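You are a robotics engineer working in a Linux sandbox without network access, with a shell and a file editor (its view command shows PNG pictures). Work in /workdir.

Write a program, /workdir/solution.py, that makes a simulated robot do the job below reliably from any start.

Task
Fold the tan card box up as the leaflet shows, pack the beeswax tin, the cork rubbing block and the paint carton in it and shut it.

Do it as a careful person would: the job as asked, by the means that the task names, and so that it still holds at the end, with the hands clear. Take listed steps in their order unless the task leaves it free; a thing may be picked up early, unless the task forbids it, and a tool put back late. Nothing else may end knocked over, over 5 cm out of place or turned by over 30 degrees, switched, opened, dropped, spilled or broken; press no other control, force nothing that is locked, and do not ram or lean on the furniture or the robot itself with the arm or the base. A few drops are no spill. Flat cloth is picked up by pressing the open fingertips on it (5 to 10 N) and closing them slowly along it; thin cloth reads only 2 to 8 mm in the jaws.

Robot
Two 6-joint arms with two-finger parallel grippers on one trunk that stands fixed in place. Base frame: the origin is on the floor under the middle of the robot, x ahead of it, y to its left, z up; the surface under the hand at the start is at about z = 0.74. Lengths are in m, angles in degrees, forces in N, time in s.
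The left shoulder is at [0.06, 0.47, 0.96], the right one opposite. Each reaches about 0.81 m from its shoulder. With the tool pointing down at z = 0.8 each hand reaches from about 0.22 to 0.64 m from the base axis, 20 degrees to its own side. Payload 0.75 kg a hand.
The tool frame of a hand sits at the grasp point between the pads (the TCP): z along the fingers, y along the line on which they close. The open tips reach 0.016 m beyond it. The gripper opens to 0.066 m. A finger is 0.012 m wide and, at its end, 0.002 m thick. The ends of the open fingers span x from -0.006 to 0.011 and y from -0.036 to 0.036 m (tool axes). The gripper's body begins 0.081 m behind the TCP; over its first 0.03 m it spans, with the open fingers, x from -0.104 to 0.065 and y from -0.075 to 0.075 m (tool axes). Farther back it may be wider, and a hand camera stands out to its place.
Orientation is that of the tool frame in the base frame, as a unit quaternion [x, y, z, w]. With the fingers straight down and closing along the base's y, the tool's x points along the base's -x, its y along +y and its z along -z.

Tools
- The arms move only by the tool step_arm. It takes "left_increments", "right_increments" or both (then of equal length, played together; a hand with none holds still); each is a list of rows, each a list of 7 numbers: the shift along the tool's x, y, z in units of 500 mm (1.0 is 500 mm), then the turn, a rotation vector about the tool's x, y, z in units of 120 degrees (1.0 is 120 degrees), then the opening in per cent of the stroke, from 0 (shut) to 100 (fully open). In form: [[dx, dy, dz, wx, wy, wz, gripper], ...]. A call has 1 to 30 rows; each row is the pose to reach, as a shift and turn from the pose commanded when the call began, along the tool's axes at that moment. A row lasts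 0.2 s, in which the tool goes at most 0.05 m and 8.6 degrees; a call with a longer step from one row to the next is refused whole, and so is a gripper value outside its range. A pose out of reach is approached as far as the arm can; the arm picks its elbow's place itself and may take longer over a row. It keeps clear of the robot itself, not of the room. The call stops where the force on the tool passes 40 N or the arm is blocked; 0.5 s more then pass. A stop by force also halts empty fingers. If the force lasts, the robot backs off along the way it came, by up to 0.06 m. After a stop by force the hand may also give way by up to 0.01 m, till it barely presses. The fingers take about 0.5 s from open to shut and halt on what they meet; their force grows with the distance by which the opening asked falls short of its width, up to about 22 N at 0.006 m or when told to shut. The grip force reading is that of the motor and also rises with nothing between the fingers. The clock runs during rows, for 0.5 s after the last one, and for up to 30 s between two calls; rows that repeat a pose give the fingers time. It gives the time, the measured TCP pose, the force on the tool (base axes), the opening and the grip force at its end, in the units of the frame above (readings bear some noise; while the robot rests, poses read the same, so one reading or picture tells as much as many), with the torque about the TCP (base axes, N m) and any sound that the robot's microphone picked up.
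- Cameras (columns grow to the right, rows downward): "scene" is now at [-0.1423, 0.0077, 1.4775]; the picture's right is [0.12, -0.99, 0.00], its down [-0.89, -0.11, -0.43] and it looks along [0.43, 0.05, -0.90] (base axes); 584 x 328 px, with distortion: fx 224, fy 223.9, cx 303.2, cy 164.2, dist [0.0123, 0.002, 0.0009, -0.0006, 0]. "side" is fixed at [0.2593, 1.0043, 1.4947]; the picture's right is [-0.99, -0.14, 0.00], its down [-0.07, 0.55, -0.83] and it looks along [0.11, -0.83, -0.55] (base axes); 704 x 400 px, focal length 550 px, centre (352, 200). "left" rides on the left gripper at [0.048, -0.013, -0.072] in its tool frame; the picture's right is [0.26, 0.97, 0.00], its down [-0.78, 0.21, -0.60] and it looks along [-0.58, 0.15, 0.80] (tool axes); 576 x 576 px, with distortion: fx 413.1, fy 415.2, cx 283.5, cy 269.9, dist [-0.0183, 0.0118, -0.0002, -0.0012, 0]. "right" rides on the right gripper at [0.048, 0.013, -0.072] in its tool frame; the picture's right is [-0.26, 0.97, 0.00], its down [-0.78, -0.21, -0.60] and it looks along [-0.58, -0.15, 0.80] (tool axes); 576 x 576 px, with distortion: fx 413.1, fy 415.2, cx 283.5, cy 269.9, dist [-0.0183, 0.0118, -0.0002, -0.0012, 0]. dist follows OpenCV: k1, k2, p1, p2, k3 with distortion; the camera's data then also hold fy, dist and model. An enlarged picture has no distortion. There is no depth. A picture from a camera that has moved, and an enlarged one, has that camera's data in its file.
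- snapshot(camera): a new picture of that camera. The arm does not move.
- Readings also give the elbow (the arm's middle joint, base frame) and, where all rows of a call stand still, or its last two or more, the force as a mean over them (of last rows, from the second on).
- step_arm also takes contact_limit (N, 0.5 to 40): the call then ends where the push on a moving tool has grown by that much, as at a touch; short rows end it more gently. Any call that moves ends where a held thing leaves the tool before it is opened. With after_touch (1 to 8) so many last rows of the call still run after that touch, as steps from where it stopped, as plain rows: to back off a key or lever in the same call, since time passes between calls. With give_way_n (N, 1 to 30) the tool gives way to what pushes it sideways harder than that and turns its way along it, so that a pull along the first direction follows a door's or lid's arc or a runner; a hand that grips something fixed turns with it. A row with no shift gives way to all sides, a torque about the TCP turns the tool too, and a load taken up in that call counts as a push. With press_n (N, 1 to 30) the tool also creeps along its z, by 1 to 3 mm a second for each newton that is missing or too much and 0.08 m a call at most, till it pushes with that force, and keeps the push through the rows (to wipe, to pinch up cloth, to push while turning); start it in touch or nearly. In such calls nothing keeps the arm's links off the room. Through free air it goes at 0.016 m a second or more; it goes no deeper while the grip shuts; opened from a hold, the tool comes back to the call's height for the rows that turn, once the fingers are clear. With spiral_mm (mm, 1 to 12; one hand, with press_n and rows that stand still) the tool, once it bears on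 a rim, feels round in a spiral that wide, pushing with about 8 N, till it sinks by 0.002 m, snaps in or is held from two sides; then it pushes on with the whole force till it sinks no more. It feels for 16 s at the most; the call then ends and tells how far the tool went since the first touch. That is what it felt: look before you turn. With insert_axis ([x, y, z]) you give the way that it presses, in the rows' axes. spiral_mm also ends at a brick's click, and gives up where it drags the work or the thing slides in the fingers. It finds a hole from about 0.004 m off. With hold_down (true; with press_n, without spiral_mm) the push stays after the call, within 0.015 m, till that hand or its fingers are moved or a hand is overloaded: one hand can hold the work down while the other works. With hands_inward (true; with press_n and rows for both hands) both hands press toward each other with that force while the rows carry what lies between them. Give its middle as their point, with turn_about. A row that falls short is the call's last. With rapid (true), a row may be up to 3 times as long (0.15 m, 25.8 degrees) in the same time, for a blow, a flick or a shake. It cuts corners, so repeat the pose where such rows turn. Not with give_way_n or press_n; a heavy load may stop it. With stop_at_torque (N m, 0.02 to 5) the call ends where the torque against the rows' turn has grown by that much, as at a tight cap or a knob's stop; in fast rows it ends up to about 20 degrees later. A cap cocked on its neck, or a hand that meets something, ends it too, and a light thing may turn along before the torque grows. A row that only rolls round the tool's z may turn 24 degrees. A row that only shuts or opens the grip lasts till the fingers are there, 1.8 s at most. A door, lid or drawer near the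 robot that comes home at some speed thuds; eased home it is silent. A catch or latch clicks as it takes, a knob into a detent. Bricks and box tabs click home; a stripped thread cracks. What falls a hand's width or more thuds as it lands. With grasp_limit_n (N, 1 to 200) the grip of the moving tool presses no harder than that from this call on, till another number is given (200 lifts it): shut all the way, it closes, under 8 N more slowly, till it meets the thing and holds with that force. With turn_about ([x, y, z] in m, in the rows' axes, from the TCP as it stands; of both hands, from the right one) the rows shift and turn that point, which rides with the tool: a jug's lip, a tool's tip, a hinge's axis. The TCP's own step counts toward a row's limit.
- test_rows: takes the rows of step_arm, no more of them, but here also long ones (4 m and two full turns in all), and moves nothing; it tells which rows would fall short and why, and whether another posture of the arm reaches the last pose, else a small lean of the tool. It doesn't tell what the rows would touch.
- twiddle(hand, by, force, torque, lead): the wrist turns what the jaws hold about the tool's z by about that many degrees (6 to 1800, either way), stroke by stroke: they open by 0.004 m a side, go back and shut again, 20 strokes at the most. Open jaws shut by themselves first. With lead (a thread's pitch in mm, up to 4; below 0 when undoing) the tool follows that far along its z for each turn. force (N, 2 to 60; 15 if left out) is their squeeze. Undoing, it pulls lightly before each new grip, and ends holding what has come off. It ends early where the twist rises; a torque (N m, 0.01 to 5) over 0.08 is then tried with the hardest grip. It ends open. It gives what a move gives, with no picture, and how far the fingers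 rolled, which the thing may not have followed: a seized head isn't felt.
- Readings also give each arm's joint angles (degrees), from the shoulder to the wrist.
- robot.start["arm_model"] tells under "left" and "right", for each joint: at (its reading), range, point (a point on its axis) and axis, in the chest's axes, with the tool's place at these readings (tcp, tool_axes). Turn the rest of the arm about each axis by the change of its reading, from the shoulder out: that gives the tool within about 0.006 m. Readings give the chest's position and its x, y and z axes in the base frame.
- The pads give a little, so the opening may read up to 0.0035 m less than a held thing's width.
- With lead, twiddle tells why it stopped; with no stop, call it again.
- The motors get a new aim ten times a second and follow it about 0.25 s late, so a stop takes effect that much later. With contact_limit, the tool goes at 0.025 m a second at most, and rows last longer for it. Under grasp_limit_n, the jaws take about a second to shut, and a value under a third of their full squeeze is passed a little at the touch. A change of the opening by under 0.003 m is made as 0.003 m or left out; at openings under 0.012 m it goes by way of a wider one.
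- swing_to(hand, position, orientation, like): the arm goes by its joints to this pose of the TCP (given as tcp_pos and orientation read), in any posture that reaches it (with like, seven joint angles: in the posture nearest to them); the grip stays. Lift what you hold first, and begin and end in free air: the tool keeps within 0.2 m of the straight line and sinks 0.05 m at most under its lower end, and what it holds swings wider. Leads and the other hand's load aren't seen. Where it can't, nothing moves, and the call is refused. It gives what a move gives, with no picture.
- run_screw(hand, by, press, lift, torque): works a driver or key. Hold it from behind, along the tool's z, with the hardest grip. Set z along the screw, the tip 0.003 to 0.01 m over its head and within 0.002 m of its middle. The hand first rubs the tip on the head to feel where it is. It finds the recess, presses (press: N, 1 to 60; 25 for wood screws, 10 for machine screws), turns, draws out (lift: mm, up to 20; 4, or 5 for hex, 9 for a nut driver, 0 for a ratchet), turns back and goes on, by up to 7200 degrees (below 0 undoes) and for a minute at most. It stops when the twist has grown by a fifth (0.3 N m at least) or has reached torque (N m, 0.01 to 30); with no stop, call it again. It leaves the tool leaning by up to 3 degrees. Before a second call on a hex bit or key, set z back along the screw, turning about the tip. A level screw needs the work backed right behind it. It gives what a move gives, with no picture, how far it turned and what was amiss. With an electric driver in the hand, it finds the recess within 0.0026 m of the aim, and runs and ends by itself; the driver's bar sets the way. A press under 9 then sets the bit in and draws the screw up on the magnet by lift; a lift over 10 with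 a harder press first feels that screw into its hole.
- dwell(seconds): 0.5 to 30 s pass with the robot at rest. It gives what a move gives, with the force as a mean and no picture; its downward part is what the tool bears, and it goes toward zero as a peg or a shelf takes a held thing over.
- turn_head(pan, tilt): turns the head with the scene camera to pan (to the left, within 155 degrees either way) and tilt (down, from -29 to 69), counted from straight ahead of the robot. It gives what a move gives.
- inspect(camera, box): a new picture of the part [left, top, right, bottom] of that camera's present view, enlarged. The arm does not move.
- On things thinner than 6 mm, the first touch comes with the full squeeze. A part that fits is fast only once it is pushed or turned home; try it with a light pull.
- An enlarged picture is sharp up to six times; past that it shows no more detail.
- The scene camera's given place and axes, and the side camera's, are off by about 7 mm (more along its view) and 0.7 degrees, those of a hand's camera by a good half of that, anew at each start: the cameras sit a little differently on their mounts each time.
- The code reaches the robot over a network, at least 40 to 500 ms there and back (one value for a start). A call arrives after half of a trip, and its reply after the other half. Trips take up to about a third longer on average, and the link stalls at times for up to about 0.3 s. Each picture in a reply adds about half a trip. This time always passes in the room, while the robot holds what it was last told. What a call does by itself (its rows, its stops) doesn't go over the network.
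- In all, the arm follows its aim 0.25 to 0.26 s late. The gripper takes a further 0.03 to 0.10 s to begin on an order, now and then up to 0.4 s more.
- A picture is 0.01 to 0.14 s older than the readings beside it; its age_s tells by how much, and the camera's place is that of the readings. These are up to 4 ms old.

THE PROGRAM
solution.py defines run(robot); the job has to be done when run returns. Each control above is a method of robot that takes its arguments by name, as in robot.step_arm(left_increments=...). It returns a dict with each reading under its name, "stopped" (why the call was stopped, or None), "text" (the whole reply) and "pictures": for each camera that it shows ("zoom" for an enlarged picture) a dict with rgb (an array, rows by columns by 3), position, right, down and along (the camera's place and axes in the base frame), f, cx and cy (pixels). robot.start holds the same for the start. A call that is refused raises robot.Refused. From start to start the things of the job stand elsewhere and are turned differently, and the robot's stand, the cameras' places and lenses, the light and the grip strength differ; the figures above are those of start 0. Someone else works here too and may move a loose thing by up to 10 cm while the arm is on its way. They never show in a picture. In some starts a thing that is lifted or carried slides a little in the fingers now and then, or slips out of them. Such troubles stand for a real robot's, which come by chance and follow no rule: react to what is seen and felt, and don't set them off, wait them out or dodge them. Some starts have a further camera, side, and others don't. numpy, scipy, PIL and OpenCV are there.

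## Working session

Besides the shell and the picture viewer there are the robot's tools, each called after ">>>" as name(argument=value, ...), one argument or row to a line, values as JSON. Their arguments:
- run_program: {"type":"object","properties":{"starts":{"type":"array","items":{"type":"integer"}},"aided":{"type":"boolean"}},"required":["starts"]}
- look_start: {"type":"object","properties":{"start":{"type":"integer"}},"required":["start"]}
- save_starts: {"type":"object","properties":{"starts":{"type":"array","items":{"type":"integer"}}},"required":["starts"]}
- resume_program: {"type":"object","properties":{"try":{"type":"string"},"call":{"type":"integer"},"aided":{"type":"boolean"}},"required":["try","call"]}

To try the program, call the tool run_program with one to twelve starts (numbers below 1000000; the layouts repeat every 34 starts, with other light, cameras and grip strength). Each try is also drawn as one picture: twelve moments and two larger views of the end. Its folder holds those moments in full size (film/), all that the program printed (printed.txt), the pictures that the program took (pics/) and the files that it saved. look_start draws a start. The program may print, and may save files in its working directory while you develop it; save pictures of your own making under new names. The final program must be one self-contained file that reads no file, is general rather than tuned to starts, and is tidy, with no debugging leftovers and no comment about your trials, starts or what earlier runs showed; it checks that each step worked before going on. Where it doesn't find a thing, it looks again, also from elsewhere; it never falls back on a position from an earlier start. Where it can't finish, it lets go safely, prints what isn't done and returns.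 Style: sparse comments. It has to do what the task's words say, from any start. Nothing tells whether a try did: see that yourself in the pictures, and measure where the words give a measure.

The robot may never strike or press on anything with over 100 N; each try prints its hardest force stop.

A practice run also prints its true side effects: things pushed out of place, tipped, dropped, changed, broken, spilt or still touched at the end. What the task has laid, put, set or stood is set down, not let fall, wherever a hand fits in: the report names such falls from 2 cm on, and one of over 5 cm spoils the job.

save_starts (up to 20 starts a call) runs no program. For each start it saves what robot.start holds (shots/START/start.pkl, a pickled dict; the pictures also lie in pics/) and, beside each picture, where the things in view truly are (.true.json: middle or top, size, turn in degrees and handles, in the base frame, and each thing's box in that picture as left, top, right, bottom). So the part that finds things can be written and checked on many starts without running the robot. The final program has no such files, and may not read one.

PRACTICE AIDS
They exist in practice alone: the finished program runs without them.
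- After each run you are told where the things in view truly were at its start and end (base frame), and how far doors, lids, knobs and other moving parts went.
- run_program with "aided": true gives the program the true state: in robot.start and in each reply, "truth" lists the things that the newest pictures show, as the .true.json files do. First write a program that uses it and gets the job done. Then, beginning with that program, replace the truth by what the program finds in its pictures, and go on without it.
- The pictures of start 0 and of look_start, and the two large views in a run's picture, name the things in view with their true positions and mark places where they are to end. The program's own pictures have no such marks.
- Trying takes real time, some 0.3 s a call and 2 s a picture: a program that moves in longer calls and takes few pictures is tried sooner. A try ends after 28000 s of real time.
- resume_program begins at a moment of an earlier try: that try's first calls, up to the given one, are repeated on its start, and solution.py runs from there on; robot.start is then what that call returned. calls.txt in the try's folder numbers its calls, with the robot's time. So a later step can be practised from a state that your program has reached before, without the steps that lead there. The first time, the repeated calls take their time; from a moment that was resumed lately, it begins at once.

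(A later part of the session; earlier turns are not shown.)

```bash
cd /workdir; awk '/^class Survey/{f=1} /^def other/{f=0} f' solution.py; cat src/h_pack.py
```

```text
class Survey:
    """Finds the blank and uses it as the target that ties cameras and arms together."""

    def __init__(self, rig):
        self.rig = rig
        self.blank = blank_edges()
        self.head_fix = np.zeros(6)
        self.head = self.head_pose = None
        self.card_hue = {}
        self.gains = {camera: colour_gains(pic["rgb"]) for camera, pic in rig.robot.start["pictures"].items()}

    def look(self, camera):
        return View(self.rig.robot.snapshot(camera=camera)["pictures"][camera], camera, self.gains[camera])

    def aim_head(self, pose=HEAD_POSES[0]):
        if pose != self.head_pose:
            self.rig.take(self.rig.robot.turn_head(pan=pose[0], tilt=pose[1]))
            self.head, self.head_pose = self.look("scene"), pose

    def fixed(self, pose, fix):
        p, R = pose
        return p + R @ fix[:3], R @ expm(fix[3:])

    def zoom(self, points):
        """An enlarged head camera picture that takes in these points."""
        uv = self.head.pixels(points)
        height, width = self.head.rgb.shape[:2]
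        half = max(np.ptp(uv[:, 0]) + 12, (np.ptp(uv[:, 1]) + 12) * width / height, width / 6) / 2
        half = vec(half, half * height / width)
        middle = (uv.min(0) + uv.max(0)) / 2
        box = np.clip(np.r_[middle - half, middle + half], 0, (width, height) * 2)
        pic = self.rig.robot.inspect(camera="scene", box=[int(v) for v in box])["pictures"]["zoom"]
        view = View(pic, "scene", self.gains["scene"])
        view.pose = self.fixed(view.given, self.head_fix)
        return view

    def table_view(self):
        return self.zoom([(x, y, TABLE) for x in (200, 700) for y in (-500, 430)])

    def search(self, view, angles, near=None):
        """The rough place at which the box's shape best explains the picture."""
        plan = Plan(view, (0, -660), (760, 560), 3)
        card, table = map(np.float32, colour_masks(plan.rgb))
        near, reach, swing = (near, 130, 45) if near else (Place(335, 0, 0), 280, 60)
        yaws = near.yaw + np.arange(-swing, swing + 1, 3)
        return plan.match(slabs(angles), slabs(angles), near, yaws, card - table, table - 0.5 * card, reach)[1]

    def note_hue(self, view, box, angles):
        hues = hue(view.rgb)[(view.cover(box, slabs(angles)) > 0) & (view.hidden == 0)]
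        if np.sum(hues > 0) > 1000:
            self.card_hue[view.camera] = np.median(hues[hues > 0])

    def table_end(self):
        """How far the table goes to the right."""
        plan = Plan(self.table_view(), (200, -660), (700, 0), 3)
        seen = cv2.morphologyEx(np.uint8(colour_masks(plan.rgb)[1]), cv2.MORPH_OPEN, np.ones((6, 6)))
        return plan.points[seen > 0][:, 1].min(initial=-280)

    def find_item(self, view, item, low, high):
        """The item's place within these bounds, if it is seen there."""
        ratio = hue(view.rgb) / self.card_hue[view.camera]
        likeness = np.clip(np.minimum(ratio - item.hues[0], item.hues[1] - ratio) / 0.02, -1, 1)
        near, yaws = Place(*np.add(low, high) / 2, 0), np.arange(-90, 90, 12)
        for cell in (3, 1):
            plan = Plan(view, low, high, cell, TABLE + item.HEIGHT)
            like = view.sample(likeness, plan.uv, 0)
            shown = (view.sample(view.hidden, plan.uv, 1, 0) == 0) | (like > 0)
            yaws = yaws[:1] if item.round else yaws
            score, near = plan.match([item.solid], [item.top], near, yaws, like * shown, -like)
            low, high, yaws = near.o[:2] - 80, near.o[:2] + 80, near.yaw + np.arange(-12, 13, 2)
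        return near if score > 0.72 else None

    def track(self, view, box, angles, skip=(), reaches=(20, 12, *NEAR_REACHES)):
        """The box's place from its outline, and the share of the outline in view that fits."""
        x, edges = vec(box.x, box.y, box.yaw), view.silhouette(box, angles, skip)
        for reach in reaches:
            i, uv, n = view.find_edges(Place(*x).edges(edges), reach, cap=35 if reach > 6 else 255)
            if len(i) < 30:
                return box, 0
            fit = least_squares(lambda y: ((view.pixels(Place(*y).world(edges[0, i])) - uv) * n).sum(1), x,
                                loss="cauchy", f_scale=max(reach / 5, 0.7))
            x = fit.x
        shown = view.sample(view.hidden, view.pixels(Place(*x).world(edges[0])), 1, 0) == 0
        return Place(*x), np.sum(np.abs(fit.fun) < 1.2) / max(shown.sum(), 60)

    def find_blank(self):
        for pose in HEAD_POSES:
            self.aim_head(pose)
            wide = self.table_view()
            box = self.track(wide, self.search(wide, {}), {}, reaches=NEAR_REACHES)[0]
            view = self.blank_view(box)
            if view:
                self.note_hue(view, box, {})
                return box, view
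        raise Failed("the box's blank isn't seen")

    def blank_view(self, box, pose=None):
        """An enlarged picture whose pose is fitted to the blank, if the blank lies there."""
        edges = box.edges(self.blank)
        view = self.zoom(edges[0])
        view.pose = pose or view.pose
        view.pose, count = view.align(edges, NEAR_REACHES)
        return view if count > 0.45 * len(edges[0]) else None

    def still_there(self, box, before):
        now, points = self.blank_view(box, before.pose), box.world(self.blank[0])
        return bool(now) and np.abs(now.pixels(points) - before.pixels(points)).mean() < 1.5

    def forget(self):
        self.head_fix = np.zeros(6)
        for arm in self.rig.arms.values():
            arm.calib = np.zeros(15)

    def hand_pose(self, arm, shot, calib):
        q, lever, offset, turn = shot
        tip, R, _ = arm.true_fk(q, calib, lever)
        return tip + R @ (offset + calib[9:12]), R @ expm(calib[12:]) @ turn

    def hand_view(self, hand):
        arm, view = self.rig.arms[hand], self.look(hand)
        p, R, J = arm.fk(arm.q)
        view.shot = arm.q, J[2], R.T @ (view.given[0] - p) - TIP * EZ, R.T @ view.given[1]
        view.pose = self.hand_pose(arm, view.shot, arm.calib)
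        return view

    def adjust(self, views, box):
        """Joint offsets, camera mounts and the blank's place that agree with all pictures."""
        arms = self.rig.arms
        arm_spread = np.r_[np.radians([1, 1.2, 1.5, 2.5, 2.5, 2.5, 2, 2, 2]), 3, 3, 3, [0.005] * 3]
        spread = np.r_[arm_spread, arm_spread, 5, 5, 7, [0.01] * 3, 10, 10, 1]
        prior = np.r_[np.zeros(36), box.x, box.y, box.yaw]
        part = {"left": slice(0, 15), "right": slice(15, 30), "scene": slice(30, 36)}

        def pose(view, x):
            if view.camera == "scene":
                return self.fixed(view.given, x[part["scene"]])
            return self.hand_pose(arms[view.camera], view.shot, x[part[view.camera]])

        def misfit(k, x):
            view, (i, uv, n) = views[k], found[k]
            return ((view.pixels(Place(*x[36:]).world(self.blank[0, i]), pose(view, x)) - uv) * n).sum(1)

        found = [view.find_edges(box.edges(self.blank), 3) for view in views]
        x = np.r_[arms["left"].calib, arms["right"].calib, self.head_fix, box.x, box.y, box.yaw]
        for scale in (50, 10, 3, 1, 1, 1):
            H, g = np.eye(39), (x - prior) / spread
            for k, view in enumerate(views):
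                r, J = misfit(k, x), np.zeros((len(found[k][0]), 39))
                for j in np.r_[part[view.camera], 36:39]:
                    J[:, j] = (misfit(k, x + 0.01 * spread * np.eye(39)[j]) - r) / 0.01
                w = 0.06 / (1 + (r / scale) ** 2)
                H, g = H + J.T @ (J * w[:, None]), g + J.T @ (w * r)
            x = x - spread * np.linalg.solve(H, g)
        arms["left"].calib, arms["right"].calib, self.head_fix = x[:15], x[15:30], x[30:36]
        return Place(*x[36:])




PACKING_PLACE = Place(315, 5, 0)
GRIP = 16
UPRIGHT = [(0, 0)]
LEANS = sorted(product((0, 14, 26, 36, 45), (0, 7)), key=lambda lean: lean[0] + 6 * lean[1])
ITEM_AREA = (210, -450), (730, 480)
# Where the hands need the table beside the blank: ranges of X and Y in the box frame.
ELBOW_ROOM = (((140, 172), (30, 105)), ((125, 160), (-280, -195)), ((-40, 40), (188, 350)), ((-40, 40), (-385, -337)))


class Packer(Folder):
    def __init__(self, robot):
        super().__init__(robot)
        self.items = [Item("paint carton", 75, 42, (-0.3, 0.58), (34, 26)),
                      Item("cork rubbing block", 70, 40, (0.68, 0.92), (34, -33), rough=True),
                      Item("beeswax tin", 53, 53, (1.07, 1.6), (-44, 0))]
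        self.plan = self.foreign = None

    def found(self):
        return [item for item in self.items if item.place]

    def look_for(self, view, item):
        """Near where it should be, and only then on the whole table."""
        middle, reach = (self.box, 170) if item.stowed else (item.place, 150) if item.place else (self.box, 350)
        bounds = np.clip([middle.o[:2] - reach, middle.o[:2] + reach], *ITEM_AREA)
        item.place = self.survey.find_item(view, item, *bounds)
        if not (item.place or item.stowed):
            item.place = self.survey.find_item(view, item, *ITEM_AREA)

    def find_items(self):
        """Look for the items, and chart what else is on the table."""
        first = None
        for pose in HEAD_POSES[:3]:
            self.survey.aim_head(pose)
            view = self.survey.table_view()
            self.survey.note_hue(view, self.box, self.angles)
            for item in self.items:
                if not (first and item.place):
                    self.look_for(view, item)
                    spotted(self, view, item)
            first = first or view
            if all(item.place or item.stowed for item in self.items):
                break
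        self.survey.aim_head()
        known = first.cover(self.box, slabs(self.angles))
        for item in self.found():
            known |= first.cover(item.place, [item.solid])
        self.plan = plan = Plan(first, (150, -520), (780, 520), 3)
        strange = ~colour_masks(plan.rgb)[1] & (first.sample(cv2.dilate(known, np.ones((9, 9))), plan.uv, 0, 0) == 0)
        self.foreign = cv2.morphologyEx(np.float32(strange), cv2.MORPH_OPEN, np.ones((3, 3)))

    def relief(self, without):
        """Heights over the table. What stands at its back is taken to be tall."""
        x = self.plan.points[..., 0]
        heights = np.float32(np.where(x < DECK[0], 90, self.foreign * np.where(x > 600, 300, 45)))
        solids = [self.box.world(slab) for slab in slabs(self.angles)]
        solids += [item.place.world(item.solid + CARD * EZ) for item in self.found() if item is not without]
        for solid in sorted(solids, key=lambda s: s[:, 2].max()):
            self.plan.paint(heights, solid, solid[:, 2].max() - TABLE)
        return heights

    def fits(self, hand, heights, tip, R, gap):
        """Whether a hand reaches a pose of the base frame and touches nothing there."""
        arm, points = self.rig.arms[hand], tip + hull(gap) @ R.T
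        tall = self.plan.read(cv2.dilate(heights, np.ones((3, 3))), points)
        if np.any((tall > 6) & (points[:, 2] < TABLE + tall + 4)):
            return False
        return all(arm.reaches(tip + up * EZ, R) for up in (0, 70))

    def clasp(self, item, hand, place, look, heights, leans):
        """The most upright station at which the open fingers stand on both sides of an item."""
        aside = np.sign(np.sin(np.radians(self.rig.arms[hand].bearing(place.o) - look)))
        floor = min(self.plan.read(heights, place.o), CARD)
        for along, across in leans:
            R = rot(vec(*polar(aside, look), 0), across) @ tool(look, look, along)
            gap = min(item.width + (16 if across else 22), STROKE)
            tip = station(place.o, R)[0]
            tip[2] = TABLE + floor + (4 if along or across else 7) - (hull(gap) @ R.T)[:, 2].min()
            if self.fits(hand, heights, tip, R, gap):
                return tip, R, gap
        return None

    def grasps(self, item, place, heights, leans=UPRIGHT):
        """The ways to take an item at a place, the handiest first: hand, bearing of its camera, station."""
        options = []
        for hand, turn in product(HANDS, range(0, 360, 20 if item.round else 180)):
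            arm, look = self.rig.arms[hand], (place.yaw + turn + 180) % 360 - 180
            twist = abs(look - arm.bearing(place.o))
            if twist < 115:
                options.append((arm.span(place.o) + twist, hand, look))
        for _, hand, look in sorted(options):
            goal = self.clasp(item, hand, place, look, heights, leans)
            if goal:
                yield hand, look, goal

    def hover(self, item, hand, R):
        """Bring the hand over an item, and find the item with the hand's own camera."""
        point = item.place.o + 20 * EZ - 55 * R[:, 2] + 14 * R[:, 0]
        self.rig.move(hand, station(point + 30 * EZ, R, gap=STROKE), step=40, turn=8)
        self.rig.move(hand, station(point, R), step=12)
        view = self.survey.hand_view(hand)
        seen = self.survey.find_item(view, item, item.place.o[:2] - 90, item.place.o[:2] + 90)
        spotted(self, view, item, seen)
        turn = 0 if item.round or not seen else (seen.yaw - item.place.yaw + 90) % 180 - 90
        if not seen or np.linalg.norm(seen.o - item.place.o) > 32 or abs(turn) > 14:
            raise Failed("the %s isn't where it was" % item.name)
        # The flatter the line of sight, the less it tells of the distance.
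        shift, ahead = seen.o - item.place.o, unit(item.place.o + item.HEIGHT * EZ - view.pose[0]) * (1, 1, 0)
        shift -= 0.8 * (shift @ ahead) * ahead
        if np.linalg.norm(shift) > 16:
            raise Failed("the %s has moved" % item.name)
        return shift, turn

    def take(self, item, hand, goal):
        """Grip an item. Gives the hand's pose, as its camera has corrected it."""
        rig, (tip, R, gap) = self.rig, goal
        shift, turn = self.hover(item, hand, R)
        tip, R = tip + shift, rot(EZ, turn) @ R
        rig.move(hand, (tip + 36 * EZ, R, gap), (tip + 24 * EZ,), step=12)
        rig.settle(hand)
        rig.move(hand, (tip,), step=8)
        self.expect_free(hand)
        rig.settle(hand, 2)
        rig.move(hand, *[(tip, R, 0)] * 6, grasp_limit_n=GRIP)
        log(self, hand, 'gripped g%.0f' % rig.arms[hand].grip)
        self.expect_held(item, hand)
        rig.carrying, item.stowed = True, False
        return tip, R

    def expect_held(self, item, hand):
        if abs(self.rig.arms[hand].width - item.width) > 7:
            raise Failed("the %s isn't in the fingers" % item.name)

    def let_go(self, item, hand, wider):
        self.rig.carrying = False
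        self.expect_held(item, hand)
        tip = self.rig.arms[hand].goal[0]
        self.rig.move(hand, *[(tip, None, item.width + wider)] * 3, (tip + 70 * EZ,), step=12, grasp_limit_n=200)

    def free_ways(self, item, wanted, heights, gripped):
        """Straight ways over the table that bring an item to a wanted place, the shortest first."""
        start, outline = item.place, item.outline * (1 + 8 / item.width)
        step = 1 + CARD * (gripped or self.plan.read(heights, start.world(outline)).any())
        moves = product(range(-240, 241, 8), range(-240, 241, 8), (0, -25, 25, -50, 50) if gripped else (0,))
        for move in sorted(moves, key=lambda m: np.hypot(m[0], m[1]) + abs(m[2])):
            end = start.moved(*move)
            if self.plan.read(heights, end.world(outline)).any() or not wanted(end):
                continue
            way = [start.moved(*m) for m in np.linspace(np.zeros(3), move, 3 + int(np.hypot(*move[:2]) / 15))]
            if all(self.plan.read(heights, place.world(outline)).max() < step for place in way[1:]):
                self.last_move = move
                yield way

    def slide(self, item, *wishes):
        """Move an item over the table: with the fingertips if there is a way for that, else gripped."""
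        heights = self.relief(item)
        grasps = list(self.grasps(item, item.place, heights, LEANS))
        futile = [how for start, how in item.tows if np.linalg.norm(start - item.place.o) < 5]
        for wanted in wishes:
            for way in islice(self.free_ways(item, wanted, heights, False), 250):
                for towing in self.towings(item, item.place, way[-1].o - way[0].o, heights):
                    if towing[:2] not in futile:
                        note('slide', item.name, towing[0], self.last_move, towing[1])
                        item.tows.append((item.place.o, towing[:2]))
                        return self.tow(item, *towing)
            for way in islice(self.free_ways(item, wanted, heights, True), 300 if grasps else 0):
                for hand, look, goal in grasps:
                    stops = [self.clasp(item, hand, p, look + p.yaw - item.place.yaw, heights, LEANS) for p in way]
                    if all(stops):
                        note('slide', item.name, hand, self.last_move, [np.degrees(np.arccos(-s[1][2, 2])).round().item() for s in (goal, stops[-1])], goal[2])
                        return self.skim(item, hand, goal, stops)
        item.tows = []
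        raise Failed("there is no free way for the %s" % item.name)

    def stretched(self, hand, wrist, point):
        """Fingertips on a point, leaning so that the wrist stays about that far from the shoulder."""
        arm = self.rig.arms[hand]
        lean = np.degrees(np.arcsin(np.clip((arm.span(point) - wrist) / 200, 0.15, 0.76)))
        return station(point, tool(arm.bearing(point), arm.bearing(point), lean), (8, 0, 0))[:2]

    def stroke(self, item, place, hand, shift):
        """Where the fingertips begin and end, and how hard they press. They go on top of a smooth thing.
        A rough one would stick, so they push it away from the shoulder or hook it in by its far edge."""
        way = unit(shift)
        if not item.rough:
            top = place.o + (item.HEIGHT - 2) * EZ
            return top - 5 * way, top + shift - 2 * way, 7
        outward = way @ (*polar(1, self.rig.arms[hand].bearing(place.o)), 0)
        if abs(outward) < 0.7:
            return None
        outline = place.world(item.outline) - place.o
        edge = place.o + np.min(outline[np.abs(outline @ np.cross(way, EZ)) < 16] @ way) * way
        height, press = (9, 0) if outward > 0 else (6, 4)
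        return edge + height * EZ - 14 * way, edge + height * EZ + shift - 4 * way, press

    def towings(self, item, place, shift, heights):
        """The strokes by which a hand can shift an item from a place."""
        for hand, wrist in product(sorted(HANDS, key=lambda h: self.rig.arms[h].span(place.o + shift / 2)), (560, 505)):
            stroke = self.stroke(item, place, hand, shift)
            if stroke and all(self.fits(hand, heights, *self.stretched(hand, wrist, p), 16)
                              for p in np.linspace(*stroke[:2], 4)):
                yield hand, wrist, *stroke

    def tow(self, item, hand, wrist, start, end, press):
        rig, way = self.rig, unit(end - start)
        shift = self.hover(item, hand, self.stretched(hand, wrist, item.place.o)[1])[0]
        points = np.linspace(start, end, 2 + int((end - start) @ way / 10)) + shift
        tip, R = self.stretched(hand, wrist, points[0])
        over = vec(*tip[:2], TABLE + item.HEIGHT + 8)
        rig.move(hand, (over + 18 * EZ, R, 16), (over,), step=12)
        rig.settle(hand, 2)
        rig.move(hand, *[(tip, R, None, -press * EZ)] * 2, step=3)
        log(self, hand, 'pressed')
        rig.move(hand, *[(*self.stretched(hand, wrist, p), None, press * (0.7 * way - EZ)) for p in points])
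        log(self, hand, 'dragged')
        tip = rig.arms[hand].pose()[0]
        rig.move(hand, (tip,), (tip + 8 * EZ - 4 * way * item.rough,), (tip + 70 * EZ,), step=14)

    def skim(self, item, hand, goal, stops):
        """The item skims the table and turns between the pads as the hand changes its lean."""
        self.take(item, hand, goal)
        self.rig.move(hand, *[(tip + 4 * EZ, R) for tip, R, _ in stops], (stops[-1][0],), (None,), step=12, turn=4,
                      grasp_limit_n=7)
        log(self, hand, 'skimmed')
        self.let_go(item, hand, 14)

    def folding_place(self, first=None):
        """The flap must lie on the table, and at first the near side must lie well away from the robot's body."""
        first = self.angles["near side"] < 50 if first is None else first
        return Place(394 if first else 379, max(45, self.table_end + 365), 0)

    def work_zone(self, margin):
        zone = np.zeros(self.foreign.shape, np.float32)
        for flat, now in zip(slabs({}), slabs(self.angles)):
            self.plan.paint(zone, np.vstack([self.folding_place().world(flat), self.box.world(now)]), 1)
        zone = cv2.dilate(zone, np.ones((3, 3)))
        for xs, ys in ELBOW_ROOM:
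            self.plan.paint(zone, self.folding_place(False).world(list(product(xs, ys, (0,)))), 1)
        return cv2.dilate(zone, np.ones((2 * margin // 3 + 1,) * 2))

    def in_the_way(self):
        zone = self.work_zone(0)
        return [item for item in self.found() if self.plan.read(zone, item.place.world(item.outline)).any()]

    def put_aside(self, item):
        """Out of the work's way, to a place from which it can be fetched again."""
        zone, heights = self.work_zone(6), cv2.dilate(self.relief(item), np.ones((5, 5)))

        def parked(place, margin):
            if self.plan.read(zone, place.world(item.outline)).any():
                return False
            place, shifts = place.moved(margin, 0, 0), [vec(*polar(20, way), 0) for way in (180, 145, 215)]
            return (any(any(self.towings(item, place, shift, heights)) for shift in shifts)
                    or any(self.grasps(item, place, heights, LEANS)))

        self.slide(item, lambda place: parked(place, 14), lambda place: parked(place, 4))

    def distance(self, place):
        return min(arm.span(place.o) for arm in self.rig.arms.values())

    def bring_near(self, item):
        """To where a hand can take it from above, or else a part of the way."""
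        heights = cv2.dilate(self.relief(item), np.ones((7, 7)))

        def nearer(place, by):
            free = not self.plan.read(heights, place.world(item.outline)).any()
            return free and self.distance(place) < self.distance(item.place) - by

        self.slide(item, lambda place: self.distance(place) < 555 and any(self.grasps(item, place, heights)),
                   lambda place: nearer(place, 35), lambda place: nearer(place, 12))

    def inside(self, item):
        x, y, _ = self.box.local(item.place.world(item.outline)).T
        return np.abs(x).max() < 82 and -82 < y.min() and y.max() < 68

    def slot_for(self, item, hand):
        """The item's own slot, or the free spot nearest to it: a station of the box frame."""
        heights = self.relief(item)
        spots = [(*item.slot, 0), *product(range(-48, 49, 4), range(-44, 37, 4), (0, -90 * SIDE[hand]))]
        for x, y, look in sorted(spots, key=lambda s: np.hypot(*np.subtract(s[:2], item.slot)) + abs(s[2])):
            outline = Place(x, y, look).world(item.outline * (1 + 6 / item.width)) - TABLE * EZ
            goal = station((x, y, 9), tool(look), gap=item.width + 8)
            if (np.abs(outline[:, 0]).max() < 81 and np.abs(outline[:, 1] + 3).max() < 70
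                    and self.plan.read(heights, self.box.world(outline)).max() < 10
                    and self.fits(hand, heights * (heights < 30), *self.based(hand, *goal)[:3])
                    and self.rig.arms[hand].reaches(self.box.world(goal[0]), self.box.R @ goal[1])):
                return goal
        raise Failed("there is no room in the box for the %s" % item.name)

    def pack(self, item, hand, goal):
        rig = self.rig
        self.offset[hand][:] = 0
        slot, upright, _, _ = self.slot_for(item, hand)
        tip, R = self.take(item, hand, goal)
        rig.move(hand, (tip + 10 * EZ,), (tip + 66 * EZ,), (tip + 66 * EZ,), step=15)
        self.move(hand, (slot + 64 * EZ, upright), step=30)
        log(self, hand, 'over')
        self.expect_held(item, hand)
        try:
            self.recheck(8)
        except Failed:
            rig.move(hand, (tip + 66 * EZ, R), (tip + 66 * EZ,), (tip + 15 * EZ,), (tip,), (tip,), step=15)
            raise
        self.move(hand, (slot + 50 * EZ,))
        rig.settle(hand)
        self.move(hand, (slot + 12 * EZ,), step=10)
        self.move(hand, (slot,), (slot,), step=4)
        log(self, hand, 'down')
        self.expect_free(hand, 13)
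        self.let_go(item, hand, 8)
        item.stowed = True
```

>>> run_program(
  starts=[2040,2047,2054,2061,2069],
)

```text
start 2040: the program ran to its end; ended at 1012 s after 527 calls; force stops 0; side effects: none; picture: runs/111_start2040/film.png
truly, at the start (base frame, m): tan card box middle [0.313, -0.031, 0.741], turned -178.0 degrees; beeswax tin middle [0.497, 0.124, 0.75], turned 24.0 degrees; tan card box inside top [0.313, -0.032, 0.743], turned -178.0 degrees; cork rubbing block middle [0.568, -0.062, 0.75], turned -152.0 degrees; paint carton middle [0.464, 0.262, 0.75], turned -45.0 degrees; tapered walnut key middle [0.532, 0.411, 0.757], turned -90.0 degrees; tan card box back wall middle [0.317, -0.142, 0.741], turned to -0.0 degrees (shut 90.0, open 0.0); tan card box left back ear middle [0.433, -0.137, 0.741], turned to 0.0 degrees (shut 90.0, open 0.0); tapered walnut key middle [0.532, 0.453, 0.757], turned -90.0 degrees; tan card box left side middle [0.429, -0.026, 0.741], turned to 0.0 degrees (shut 90.0, open 0.0); tan card box lid middle [0.321, -0.248, 0.741], turned to 0.0 degrees (shut 90.0, open 0.0); tan card box right back ear middle [0.201, -0.146, 0.741], turned to 0.0 degrees (shut 90.0, open 0.0); tan card box inner wall middle [0.306, 0.136, 0.741], turned to -0.0 degrees (shut 90.0, open 0.0); tan card box right side middle [0.197, -0.035, 0.741], turned to 0.0 degrees (shut 90.0, open 0.0); tapered walnut key middle [0.532, 0.495, 0.757], turned -90.0 degrees; tan card box left front ear middle [0.424, 0.086, 0.741], turned to -0.0 degrees (shut 90.0, open 0.0)
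truly, at the end (base frame, m): tan card box middle [0.329, 0.01, 0.741], turned -180.0 degrees; beeswax tin middle [0.287, 0.009, 0.753], turned -24.0 degrees; tan card box inside top [0.329, 0.008, 0.743], turned -180.0 degrees; cork rubbing block middle [0.369, -0.024, 0.753], turned -180.0 degrees; paint carton middle [0.364, 0.036, 0.753], turned 0.0 degrees; tapered walnut key middle [0.532, 0.411, 0.757], turned -90.0 degrees; tapered walnut key middle [0.532, 0.453, 0.757], turned -90.0 degrees; tapered walnut key middle [0.532, 0.495, 0.757], turned -90.0 degrees; pin rest middle [0.532, 0.495, 0.747], turned -90.0 degrees; walnut treadle bar middle [0.532, 0.537, 0.756], turned -90.0 degrees; brass pivot pin middle [0.529, 0.579, 0.756], turned -90.0 degrees; tan card box wall top middle [0.329, 0.094, 0.791], turned to 84.0 degrees (shut 90.0, open 0.0); tan card box front wall middle [0.329, 0.097, 0.766], turned to 89.4 degrees (shut 90.0, open 0.0); tan card box lid flap middle [0.329, 0.085, 0.774], turned to 88.0 degrees (shut 90.0, open 0.0); tan card box inner wall middle [0.329, 0.09, 0.767], turned to 95.1 degrees (shut 90.0, open 0.0); tan card box right front ear middle [0.266, 0.093, 0.766], turned to 89.6 degrees (shut 90.0, open 0.0)
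truly, parts that move: tan card box back wall turns from 90 (shut) to 0 (open) degrees: -0 at the start, -0.4 to 90.5 on the way, 90.5 at the end; tan card box left back ear turns from 90 (shut) to 0 (open) degrees: 0 at the start, -27.2 to 149.1 on the way, 90 at the end; tan card box left side turns from 90 (shut) to 0 (open) degrees: 0 at the start, 0 to 146 on the way, 89.5 at the end; tan card box lid turns from 90 (shut) to 0 (open) degrees: 0 at the start, -0.2 to 91.8 on the way, 91.4 at the end; tan card box right back ear turns from 90 (shut) to 0 (open) degrees: 0 at the start, -34.5 to 144.4 on the way, 90 at the end; tan card box inner wall turns from 90 (shut) to 0 (open) degrees: -0 at the start, -0 to 110.5 on the way, 95.1 at the end; tan card box right side turns from 90 (shut) to 0 (open) degrees: 0 at the start, 0 to 148.2 on the way, 89.5 at the end; tan card box left front ear turns from 90 (shut) to 0 (open) degrees: -0 at the start, -27.3 to 148.3 on the way, 89.6 at the end
The box is folded, packed and shut.

start 2047: the program ran to its end; ended at 1145 s after 582 calls; force stops 0; side effects: none; picture: runs/111_start2047/film.png
truly, at the start (base frame, m): tan card box middle [0.382, -0.003, 0.741], turned -179.0 degrees; beeswax tin middle [0.594, -0.267, 0.75], turned 9.0 degrees; tan card box inside top [0.382, -0.004, 0.743], turned -179.0 degrees; cork rubbing block middle [0.614, -0.113, 0.75], turned 108.0 degrees; paint carton middle [0.589, 0.057, 0.75], turned -151.0 degrees; tan card box wall top middle [0.38, 0.137, 0.741], turned to -0.0 degrees (shut 90.0, open 0.0); tan card box inner wall middle [0.379, 0.164, 0.741], turned to -0.0 degrees (shut 90.0, open 0.0); tan card box front wall middle [0.38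, 0.109, 0.741], turned to -0.0 degrees (shut 90.0, open 0.0); tan card box left front ear middle [0.496, 0.112, 0.741], turned to -0.0 degrees (shut 90.0, open 0.0); tan card box right front ear middle [0.264, 0.108, 0.741], turned to -0.0 degrees (shut 90.0, open 0.0); tan card box lid flap middle [0.389, -0.321, 0.741], turned to 0.0 degrees (shut 90.0, open 0.0); tan card box left side middle [0.499, 0.0, 0.741], turned to 0.0 degrees (shut 90.0, open 0.0); tan card box left lid wing middle [0.493, -0.221, 0.741], turned to 0.0 degrees (shut 90.0, open 0.0); tan card box lid middle [0.387, -0.22, 0.741], turned to 0.0 degrees (shut 90.0, open 0.0); tan card box right side middle [0.266, -0.005, 0.741], turned to 0.0 degrees (shut 90.0, open 0.0); tan card box right lid wing middle [0.281, -0.225, 0.741], turned to 0.0 degrees (shut 90.0, open 0.0)
truly, at the end (base frame, m): tan card box middle [0.315, 0.012, 0.741], turned 179.0 degrees; beeswax tin middle [0.272, 0.012, 0.753], turned -49.0 degrees; tan card box inside top [0.315, 0.011, 0.743], turned 179.0 degrees; cork rubbing block middle [0.351, -0.021, 0.753], turned -1.0 degrees; paint carton middle [0.348, 0.039, 0.753], turned 180.0 degrees; tapered walnut key middle [0.582, 0.395, 0.757], turned -90.0 degrees; brass pivot pin middle [0.579, 0.479, 0.756], turned -90.0 degrees; tapered walnut key middle [0.582, 0.353, 0.757], turned -90.0 degrees; walnut treadle bar middle [0.582, 0.437, 0.756], turned -90.0 degrees; pin rest middle [0.582, 0.395, 0.747], turned -90.0 degrees; tapered walnut key middle [0.582, 0.311, 0.757], turned -90.0 degrees; tan card box wall top middle [0.317, 0.096, 0.791], turned to 85.3 degrees (shut 90.0, open 0.0); tan card box front wall middle [0.317, 0.099, 0.766], turned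 to 89.4 degrees (shut 90.0, open 0.0); tan card box inner wall middle [0.317, 0.092, 0.767], turned to 93.9 degrees (shut 90.0, open 0.0); tan card box lid flap middle [0.317, 0.087, 0.773], turned to 87.6 degrees (shut 90.0, open 0.0); tan card box right front ear middle [0.254, 0.097, 0.766], turned to 89.6 degrees (shut 90.0, open 0.0)
truly, parts that move: tan card box wall top turns from 90 (shut) to 0 (open) degrees: -0 at the start, -0 to 97.3 on the way, 85.3 at the end; tan card box inner wall turns from 90 (shut) to 0 (open) degrees: -0 at the start, -0.6 to 110.7 on the way, 93.9 at the end; tan card box front wall turns from 90 (shut) to 0 (open) degrees: -0 at the start, -0.2 to 90.6 on the way, 89.4 at the end; tan card box left front ear turns from 90 (shut) to 0 (open) degrees: -0 at the start, -31.6 to 148.1 on the way, 89.6 at the end; tan card box right front ear turns from 90 (shut) to 0 (open) degrees: -0 at the start, -38.3 to 142.3 on the way, 89.6 at the end; tan card box lid flap turns from 90 (shut) to 0 (open) degrees: 0 at the start, 0 to 128.7 on the way, 87.6 at the end; tan card box left side turns from 90 (shut) to 0 (open) degrees: 0 at the start, 0 to 147.6 on the way, 89.5 at the end; tan card box left lid wing turns from 90 (shut) to 0 (open) degrees: 0 at the start, 0 to 154 on the way, 91.5 at the end
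The box is folded, packed and shut.

start 2054: the program ran to its end; ended at 1232 s after 555 calls; force stops 0; side effects: none; picture: runs/111_start2054/film.png
truly, at the start (base frame, m): tan card box middle [0.358, -0.071, 0.741], turned -171.0 degrees; beeswax tin middle [0.586, -0.057, 0.75], turned 82.0 degrees; tan card box inside top [0.358, -0.073, 0.743], turned -171.0 degrees; cork rubbing block middle [0.551, 0.103, 0.75], turned 9.0 degrees; paint carton middle [0.476, 0.194, 0.75], turned 92.0 degrees; tan card box inner wall middle [0.332, 0.094, 0.741], turned to -0.0 degrees (shut 90.0, open 0.0); tan card box wall top middle [0.336, 0.067, 0.741], turned to -0.0 degrees (shut 90.0, open 0.0); tan card box left front ear middle [0.455, 0.058, 0.741], turned to -0.0 degrees (shut 90.0, open 0.0); tan card box front wall middle [0.34, 0.039, 0.741], turned to -0.0 degrees (shut 90.0, open 0.0); tan card box back wall middle [0.375, -0.181, 0.741], turned to -0.0 degrees (shut 90.0, open 0.0); tan card box right back ear middle [0.26, -0.198, 0.741], turned to 0.0 degrees (shut 90.0, open 0.0); tan card box right side middle [0.243, -0.089, 0.741], turned to 0.0 degrees (shut 90.0, open 0.0); tan card box right front ear middle [0.226, 0.022, 0.741], turned to -0.0 degrees (shut 90.0, open 0.0); tan card box lid middle [0.391, -0.286, 0.741], turned to 0.0 degrees (shut 90.0, open 0.0); tan card box left back ear middle [0.489, -0.163, 0.741], turned to 0.0 degrees (shut 90.0, open 0.0); tan card box right lid wing middle [0.287, -0.305, 0.741], turned to 0.0 degrees (shut 90.0, open 0.0)
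truly, at the end (base frame, m): tan card box middle [0.326, 0.014, 0.741], turned -180.0 degrees; beeswax tin middle [0.283, 0.015, 0.753], turned 45.0 degrees; tan card box inside top [0.326, 0.013, 0.743], turned -180.0 degrees; cork rubbing block middle [0.364, -0.022, 0.753], turned -1.0 degrees; paint carton middle [0.359, 0.039, 0.753], turned -179.0 degrees; tapered walnut key middle [0.532, 0.411, 0.757], turned -90.0 degrees; tapered walnut key middle [0.532, 0.453, 0.757], turned -90.0 degrees; tapered walnut key middle [0.532, 0.495, 0.757], turned -90.0 degrees; pin rest middle [0.532, 0.495, 0.747], turned -90.0 degrees; walnut treadle bar middle [0.532, 0.537, 0.756], turned -90.0 degrees; brass pivot pin middle [0.529, 0.579, 0.756], turned -90.0 degrees; tan card box wall top middle [0.326, 0.098, 0.79], turned to 90.7 degrees (shut 90.0, open 0.0); tan card box front wall middle [0.326, 0.101, 0.766], turned to 89.4 degrees (shut 90.0, open 0.0); tan card box inner wall middle [0.326, 0.094, 0.766], turned to 88.5 degrees (shut 90.0, open 0.0); tan card box right front ear middle [0.263, 0.098, 0.766], turned to 89.6 degrees (shut 90.0, open 0.0); tan card box lid flap middle [0.326, 0.089, 0.772], turned to 87.4 degrees (shut 90.0, open 0.0)
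truly, parts that move: tan card box inner wall turns from 90 (shut) to 0 (open) degrees: -0 at the start, -0 to 110.4 on the way, 88.5 at the end; tan card box wall top turns from 90 (shut) to 0 (open) degrees: -0 at the start, -0 to 98.1 on the way, 90.7 at the end; tan card box left front ear turns from 90 (shut) to 0 (open) degrees: -0 at the start, -28.5 to 144.2 on the way, 89.6 at the end; tan card box front wall turns from 90 (shut) to 0 (open) degrees: -0 at the start, -0.2 to 90.6 on the way, 89.4 at the end; tan card box back wall turns from 90 (shut) to 0 (open) degrees: -0 at the start, -0.3 to 90.9 on the way, 87.3 at the end; tan card box right back ear turns from 90 (shut) to 0 (open) degrees: 0 at the start, -37.2 to 144.2 on the way, 101 at the end; tan card box right side turns from 90 (shut) to 0 (open) degrees: 0 at the start, 0 to 148.8 on the way, 89.5 at the end; tan card box right front ear turns from 90 (shut) to 0 (open) degrees: -0 at the start, -37.2 to 146.4 on the way, 89.6 at the end
Trouble in shutting the lid: the lid sticks
The box is folded, packed and shut.

start 2061: the program ran to its end; ended at 1103 s after 574 calls; force stops 0; side effects: none; picture: runs/111_start2061/film.png
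truly, at the start (base frame, m): tan card box middle [0.292, 0.075, 0.741], turned 162.0 degrees; beeswax tin middle [0.55, 0.284, 0.75], turned -34.0 degrees; tan card box inside top [0.292, 0.074, 0.743], turned 162.0 degrees; cork rubbing block middle [0.503, -0.181, 0.75], turned 16.0 degrees; paint carton middle [0.561, 0.159, 0.75], turned -171.0 degrees; tan card box wall top middle [0.336, 0.208, 0.741], turned to -0.0 degrees (shut 90.0, open 0.0); tan card box inner wall middle [0.344, 0.234, 0.741], turned to -0.0 degrees (shut 90.0, open 0.0); tan card box front wall middle [0.327, 0.181, 0.741], turned to -0.0 degrees (shut 90.0, open 0.0); tan card box left front ear middle [0.438, 0.146, 0.741], turned to -0.0 degrees (shut 90.0, open 0.0); tan card box back wall middle [0.257, -0.03, 0.741], turned to -0.0 degrees (shut 90.0, open 0.0); tan card box right front ear middle [0.217, 0.219, 0.741], turned to -0.0 degrees (shut 90.0, open 0.0); tan card box lid middle [0.224, -0.131, 0.741], turned to 0.0 degrees (shut 90.0, open 0.0); tan card box left back ear middle [0.368, -0.066, 0.741], turned to 0.0 degrees (shut 90.0, open 0.0); tan card box left lid wing middle [0.324, -0.167, 0.741], turned to 0.0 degrees (shut 90.0, open 0.0); tan card box left side middle [0.402, 0.039, 0.741], turned to 0.0 degrees (shut 90.0, open 0.0); tan card box right side middle [0.182, 0.112, 0.741], turned to 0.0 degrees (shut 90.0, open 0.0)
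truly, at the end (base frame, m): tan card box middle [0.325, 0.013, 0.741], turned -179.0 degrees; beeswax tin middle [0.284, 0.01, 0.753], turned -10.0 degrees; tan card box inside top [0.325, 0.011, 0.743], turned -179.0 degrees; cork rubbing block middle [0.361, -0.021, 0.753], turned 1.0 degrees; paint carton middle [0.361, 0.039, 0.753], turned -179.0 degrees; tapered walnut key middle [0.532, 0.461, 0.757], turned -90.0 degrees; tapered walnut key middle [0.532, 0.503, 0.757], turned -90.0 degrees; tapered walnut key middle [0.532, 0.545, 0.757], turned -90.0 degrees; pin rest middle [0.532, 0.545, 0.747], turned -90.0 degrees; tan card box wall top middle [0.324, 0.097, 0.791], turned to 87.9 degrees (shut 90.0, open 0.0); walnut treadle bar middle [0.532, 0.587, 0.756], turned -90.0 degrees; tan card box front wall middle [0.324, 0.1, 0.766], turned to 89.4 degrees (shut 90.0, open 0.0); tan card box inner wall middle [0.324, 0.093, 0.767], turned to 91.2 degrees (shut 90.0, open 0.0); tan card box lid flap middle [0.324, 0.088, 0.773], turned to 87.8 degrees (shut 90.0, open 0.0); tan card box right front ear middle [0.261, 0.096, 0.766], turned to 89.6 degrees (shut 90.0, open 0.0); tan card box left front ear middle [0.386, 0.097, 0.766], turned to 89.6 degrees (shut 90.0, open 0.0)
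truly, parts that move: tan card box wall top turns from 90 (shut) to 0 (open) degrees: -0 at the start, -0 to 98 on the way, 87.9 at the end; tan card box inner wall turns from 90 (shut) to 0 (open) degrees: -0 at the start, -0.1 to 112 on the way, 91.2 at the end; tan card box front wall turns from 90 (shut) to 0 (open) degrees: -0 at the start, -0.2 to 90.6 on the way, 89.4 at the end; tan card box left front ear turns from 90 (shut) to 0 (open) degrees: -0 at the start, -30 to 149.6 on the way, 89.6 at the end; tan card box back wall turns from 90 (shut) to 0 (open) degrees: -0 at the start, -0.2 to 90.5 on the way, 90.5 at the end; tan card box right front ear turns from 90 (shut) to 0 (open) degrees: -0 at the start, -31.6 to 143.9 on the way, 89.6 at the end; tan card box lid turns from 90 (shut) to 0 (open) degrees: 0 at the start, -0.3 to 91.8 on the way, 91.7 at the end; tan card box left back ear turns from 90 (shut) to 0 (open) degrees: 0 at the start, -30 to 149 on the way, 90.1 at the end
Trouble in packing the beeswax tin: stopped in row 6 (left hand): the held thing left the tool; the commanded pose is now the 
The box is folded, packed and shut.

start 2069: the program ran to its end; ended at 1274 s after 614 calls; force stops 0; side effects: none; picture: runs/111_start2069/film.png
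truly, at the start (base frame, m): tan card box middle [0.339, -0.152, 0.741], turned -157.0 degrees; beeswax tin middle [0.589, -0.223, 0.75], turned 36.0 degrees; tan card box inside top [0.339, -0.153, 0.743], turned -157.0 degrees; cork rubbing block middle [0.564, -0.119, 0.75], turned -104.0 degrees; paint carton middle [0.438, 0.11, 0.75], turned 106.0 degrees; tan card box left front ear middle [0.403, -0.003, 0.741], turned to -0.0 degrees (shut 90.0, open 0.0); tan card box inner wall middle [0.275, 0.002, 0.741], turned to -0.0 degrees (shut 90.0, open 0.0); tan card box wall top middle [0.285, -0.023, 0.741], turned to -0.0 degrees (shut 90.0, open 0.0); tan card box front wall middle [0.296, -0.049, 0.741], turned to -0.0 degrees (shut 90.0, open 0.0); tan card box left side middle [0.446, -0.107, 0.741], turned to 0.0 degrees (shut 90.0, open 0.0); tan card box back wall middle [0.382, -0.254, 0.741], turned to -0.0 degrees (shut 90.0, open 0.0); tan card box right front ear middle [0.188, -0.092, 0.741], turned to -0.0 degrees (shut 90.0, open 0.0); tan card box right back ear middle [0.274, -0.298, 0.741], turned to 0.0 degrees (shut 90.0, open 0.0); tan card box right side middle [0.232, -0.196, 0.741], turned to 0.0 degrees (shut 90.0, open 0.0); tan card box lid middle [0.422, -0.352, 0.741], turned to 0.0 degrees (shut 90.0, open 0.0); tan card box left back ear middle [0.488, -0.209, 0.741], turned to 0.0 degrees (shut 90.0, open 0.0)
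truly, at the end (base frame, m): tan card box middle [0.332, 0.039, 0.741], turned -177.0 degrees; beeswax tin middle [0.288, 0.04, 0.753], turned 7.0 degrees; tan card box inside top [0.332, 0.037, 0.743], turned -177.0 degrees; cork rubbing block middle [0.369, 0.008, 0.753], turned -176.0 degrees; paint carton middle [0.367, 0.075, 0.753], turned -177.0 degrees; tapered walnut key middle [0.532, 0.403, 0.757], turned -90.0 degrees; tapered walnut key middle [0.532, 0.361, 0.757], turned -90.0 degrees; tapered walnut key middle [0.532, 0.445, 0.757], turned -90.0 degrees; pin rest middle [0.532, 0.445, 0.747], turned -90.0 degrees; walnut treadle bar middle [0.532, 0.487, 0.756], turned -90.0 degrees; brass pivot pin middle [0.529, 0.529, 0.756], turned -90.0 degrees; tan card box wall top middle [0.327, 0.122, 0.791], turned to 83.9 degrees (shut 90.0, open 0.0); tan card box front wall middle [0.326, 0.126, 0.766], turned to 89.4 degrees (shut 90.0, open 0.0); tan card box lid flap middle [0.327, 0.114, 0.773], turned to 87.9 degrees (shut 90.0, open 0.0); tan card box inner wall middle [0.327, 0.119, 0.767], turned to 95.2 degrees (shut 90.0, open 0.0); tan card box left front ear middle [0.389, 0.126, 0.766], turned to 89.6 degrees (shut 90.0, open 0.0)
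truly, parts that move: tan card box left front ear turns from 90 (shut) to 0 (open) degrees: -0 at the start, -27.9 to 143.2 on the way, 89.6 at the end; tan card box inner wall turns from 90 (shut) to 0 (open) degrees: -0 at the start, -0 to 109.7 on the way, 95.2 at the end; tan card box wall top turns from 90 (shut) to 0 (open) degrees: -0 at the start, -0 to 97.9 on the way, 83.9 at the end; tan card box front wall turns from 90 (shut) to 0 (open) degrees: -0 at the start, -0.2 to 90.6 on the way, 89.4 at the end; tan card box left side turns from 90 (shut) to 0 (open) degrees: 0 at the start, 0 to 146.2 on the way, 88.9 at the end; tan card box back wall turns from 90 (shut) to 0 (open) degrees: -0 at the start, -0.4 to 90.9 on the way, 87.4 at the end; tan card box right front ear turns from 90 (shut) to 0 (open) degrees: -0 at the start, -31.8 to 146.3 on the way, 89.6 at the end; tan card box right back ear turns from 90 (shut) to 0 (open) degrees: 0 at the start, -31.7 to 146.2 on the way, 93.1 at the end
Trouble in fetching the beeswax tin: the beeswax tin isn't where it was
The box is folded, packed and shut.
```

View /workdir/runs/111_start2054/film.png

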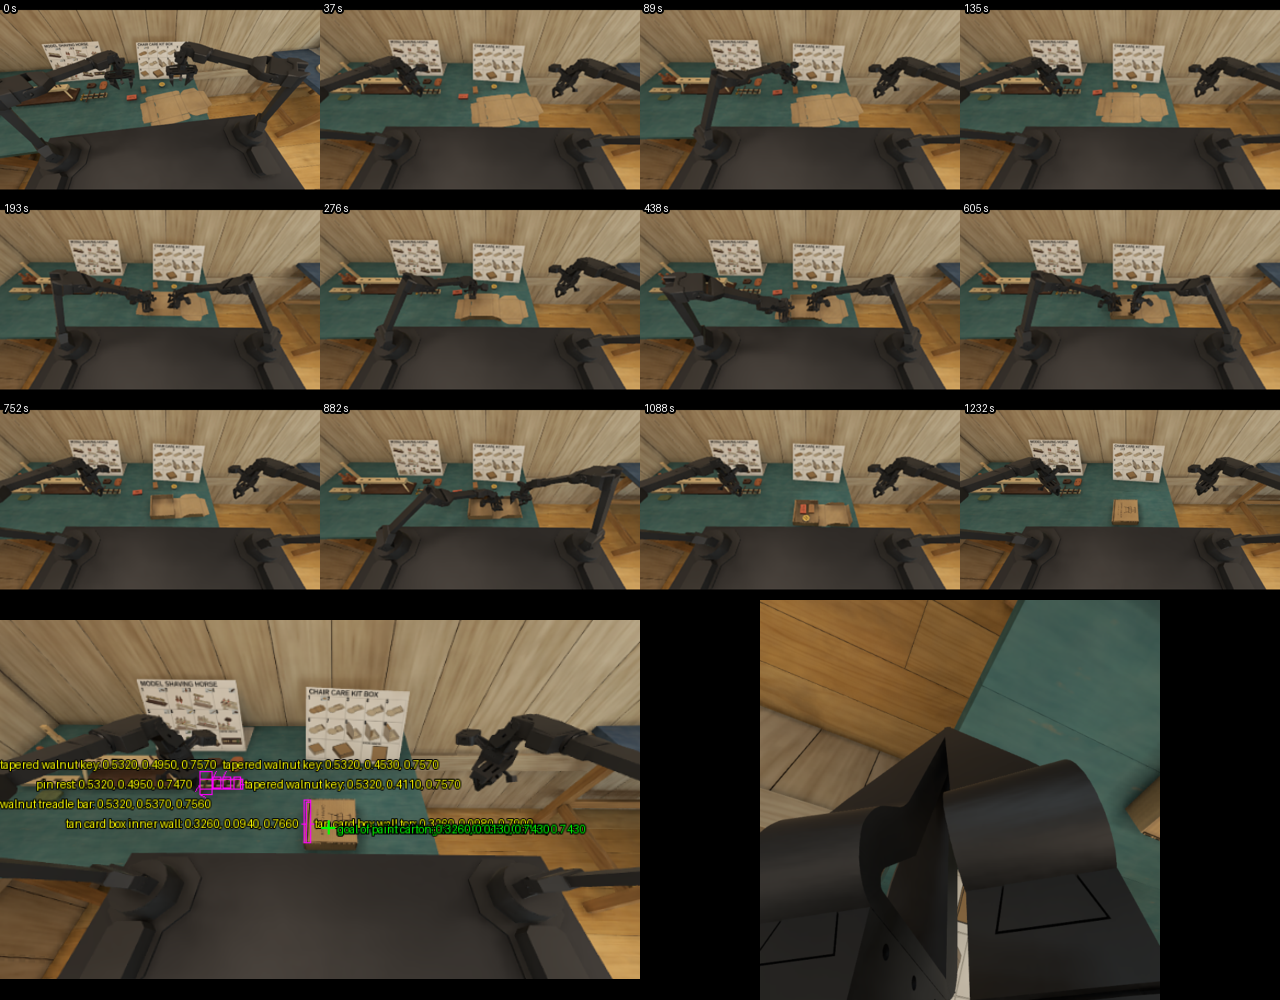

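```bash
cd /workdir; ls runs/111_start2054 runs/111_start2054/film; tail -5 runs/111_start2054/calls.txt | cut -c1-200; ls runs/111_start2054/pics | tail -5; cat vm.py
```

```text
runs/111_start2054:
calls.txt
film
film.png
pics
printed.txt
solution.py

runs/111_start2054/film:
00_0s.png
01_37s.png
02_89s.png
03_135s.png
04_193s.png
05_276s.png
06_438s.png
07_605s.png
08_752s.png
09_882s.png
10_1088s.png
11_1232s.png
551 1214.0 s step_arm
552 1224.8 s dwell
553 1226.5 s step_arm
554 1231.1 s step_arm
555 1231.4 s inspect
588_zoom.png
591_left.json
591_left.png
613_zoom.json
613_zoom.png
"""vm.py cols width files(.pkl/.jpg/.png): montage"""
import sys,pickle,cv2,numpy as np
cols,w=int(sys.argv[1]),int(sys.argv[2]); ims=[]
for f in sys.argv[3:]:
    im=cv2.imdecode(pickle.load(open(f,'rb'))['jpg'],1)[...,::-1] if f.endswith('pkl') else cv2.imread(f)
    im=cv2.resize(im,(w,im.shape[0]*w//im.shape[1]),interpolation=cv2.INTER_AREA); cv2.putText(im,f[5:8]+' '+f.split('/')[-1][:-4],(3,12),0,0.4,(0,255,255)); ims.append(im)
H=max(i.shape[0] for i in ims); M=np.zeros((H*-(-len(ims)//cols),w*cols,3),np.uint8)
for k,i in enumerate(ims): M[H*(k//cols):H*(k//cols)+len(i),w*(k%cols):w*(k%cols+1)]=i
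cv2.imwrite('/workdir/m.png',M)
```

```bash
cd /workdir; python3 vm.py 3 520 $(for d in runs/111_*; do ls $d/pics/*zoom.png | tail -1; done); for d in runs/111_*; do echo $d; cat $d/printed.txt | cut -c1-200; done
```

```text
runs/111_start2040
The box is folded, packed and shut.
runs/111_start2047
The box is folded, packed and shut.
runs/111_start2054
Trouble in shutting the lid: the lid sticks
The box is folded, packed and shut.
runs/111_start2061
Trouble in packing the beeswax tin: stopped in row 6 (left hand): the held thing left the tool; the commanded pose is now the 
The box is folded, packed and shut.
runs/111_start2069
Trouble in fetching the beeswax tin: the beeswax tin isn't where it was
The box is folded, packed and shut.
```

View /workdir/m.png

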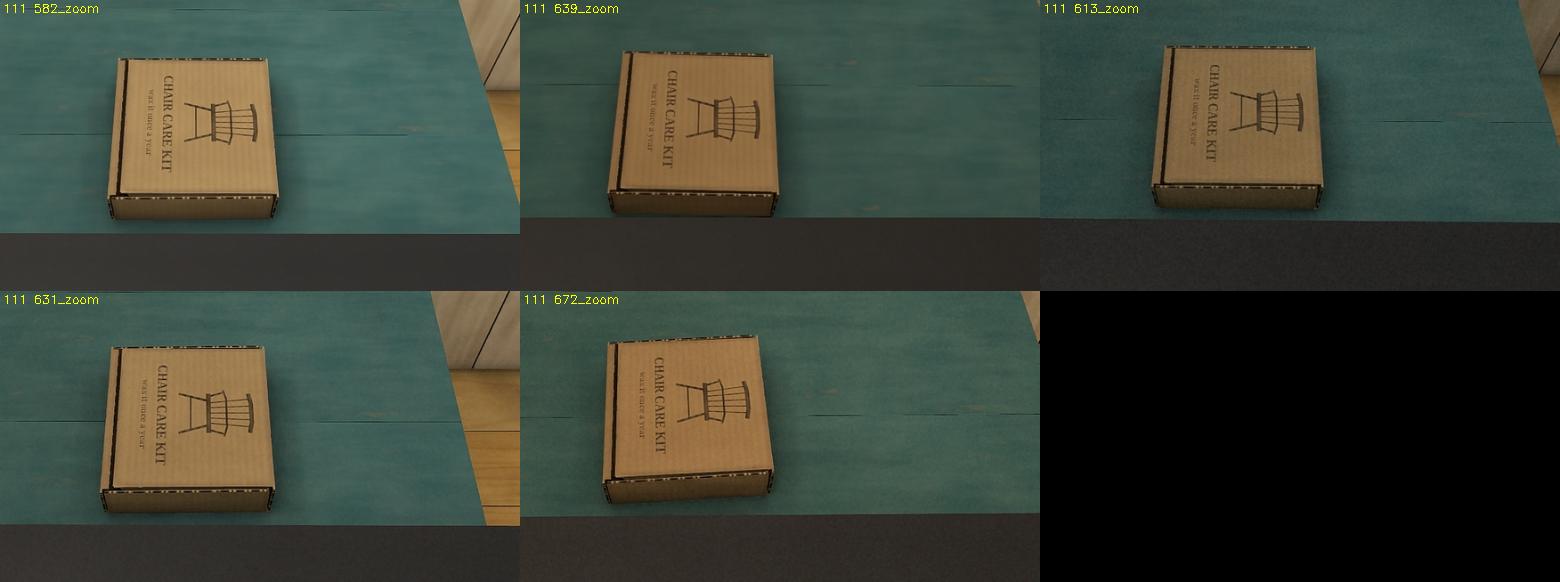

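```bash
cd /workdir; ls pics | head -30; ls runs | head -20; ls runs/001*/pics runs/002*/pics 2>/dev/null | head -40
```

```text
003_start4
004_start4
005_start4
006_start1
006_start4
007_start4
008_start4
009_start4
010_start4
011_start4
012_start4
013_start1
013_start4
014_start4
015_start4
016_start4
017_start4
018_start4
019_start7
020_start7
```

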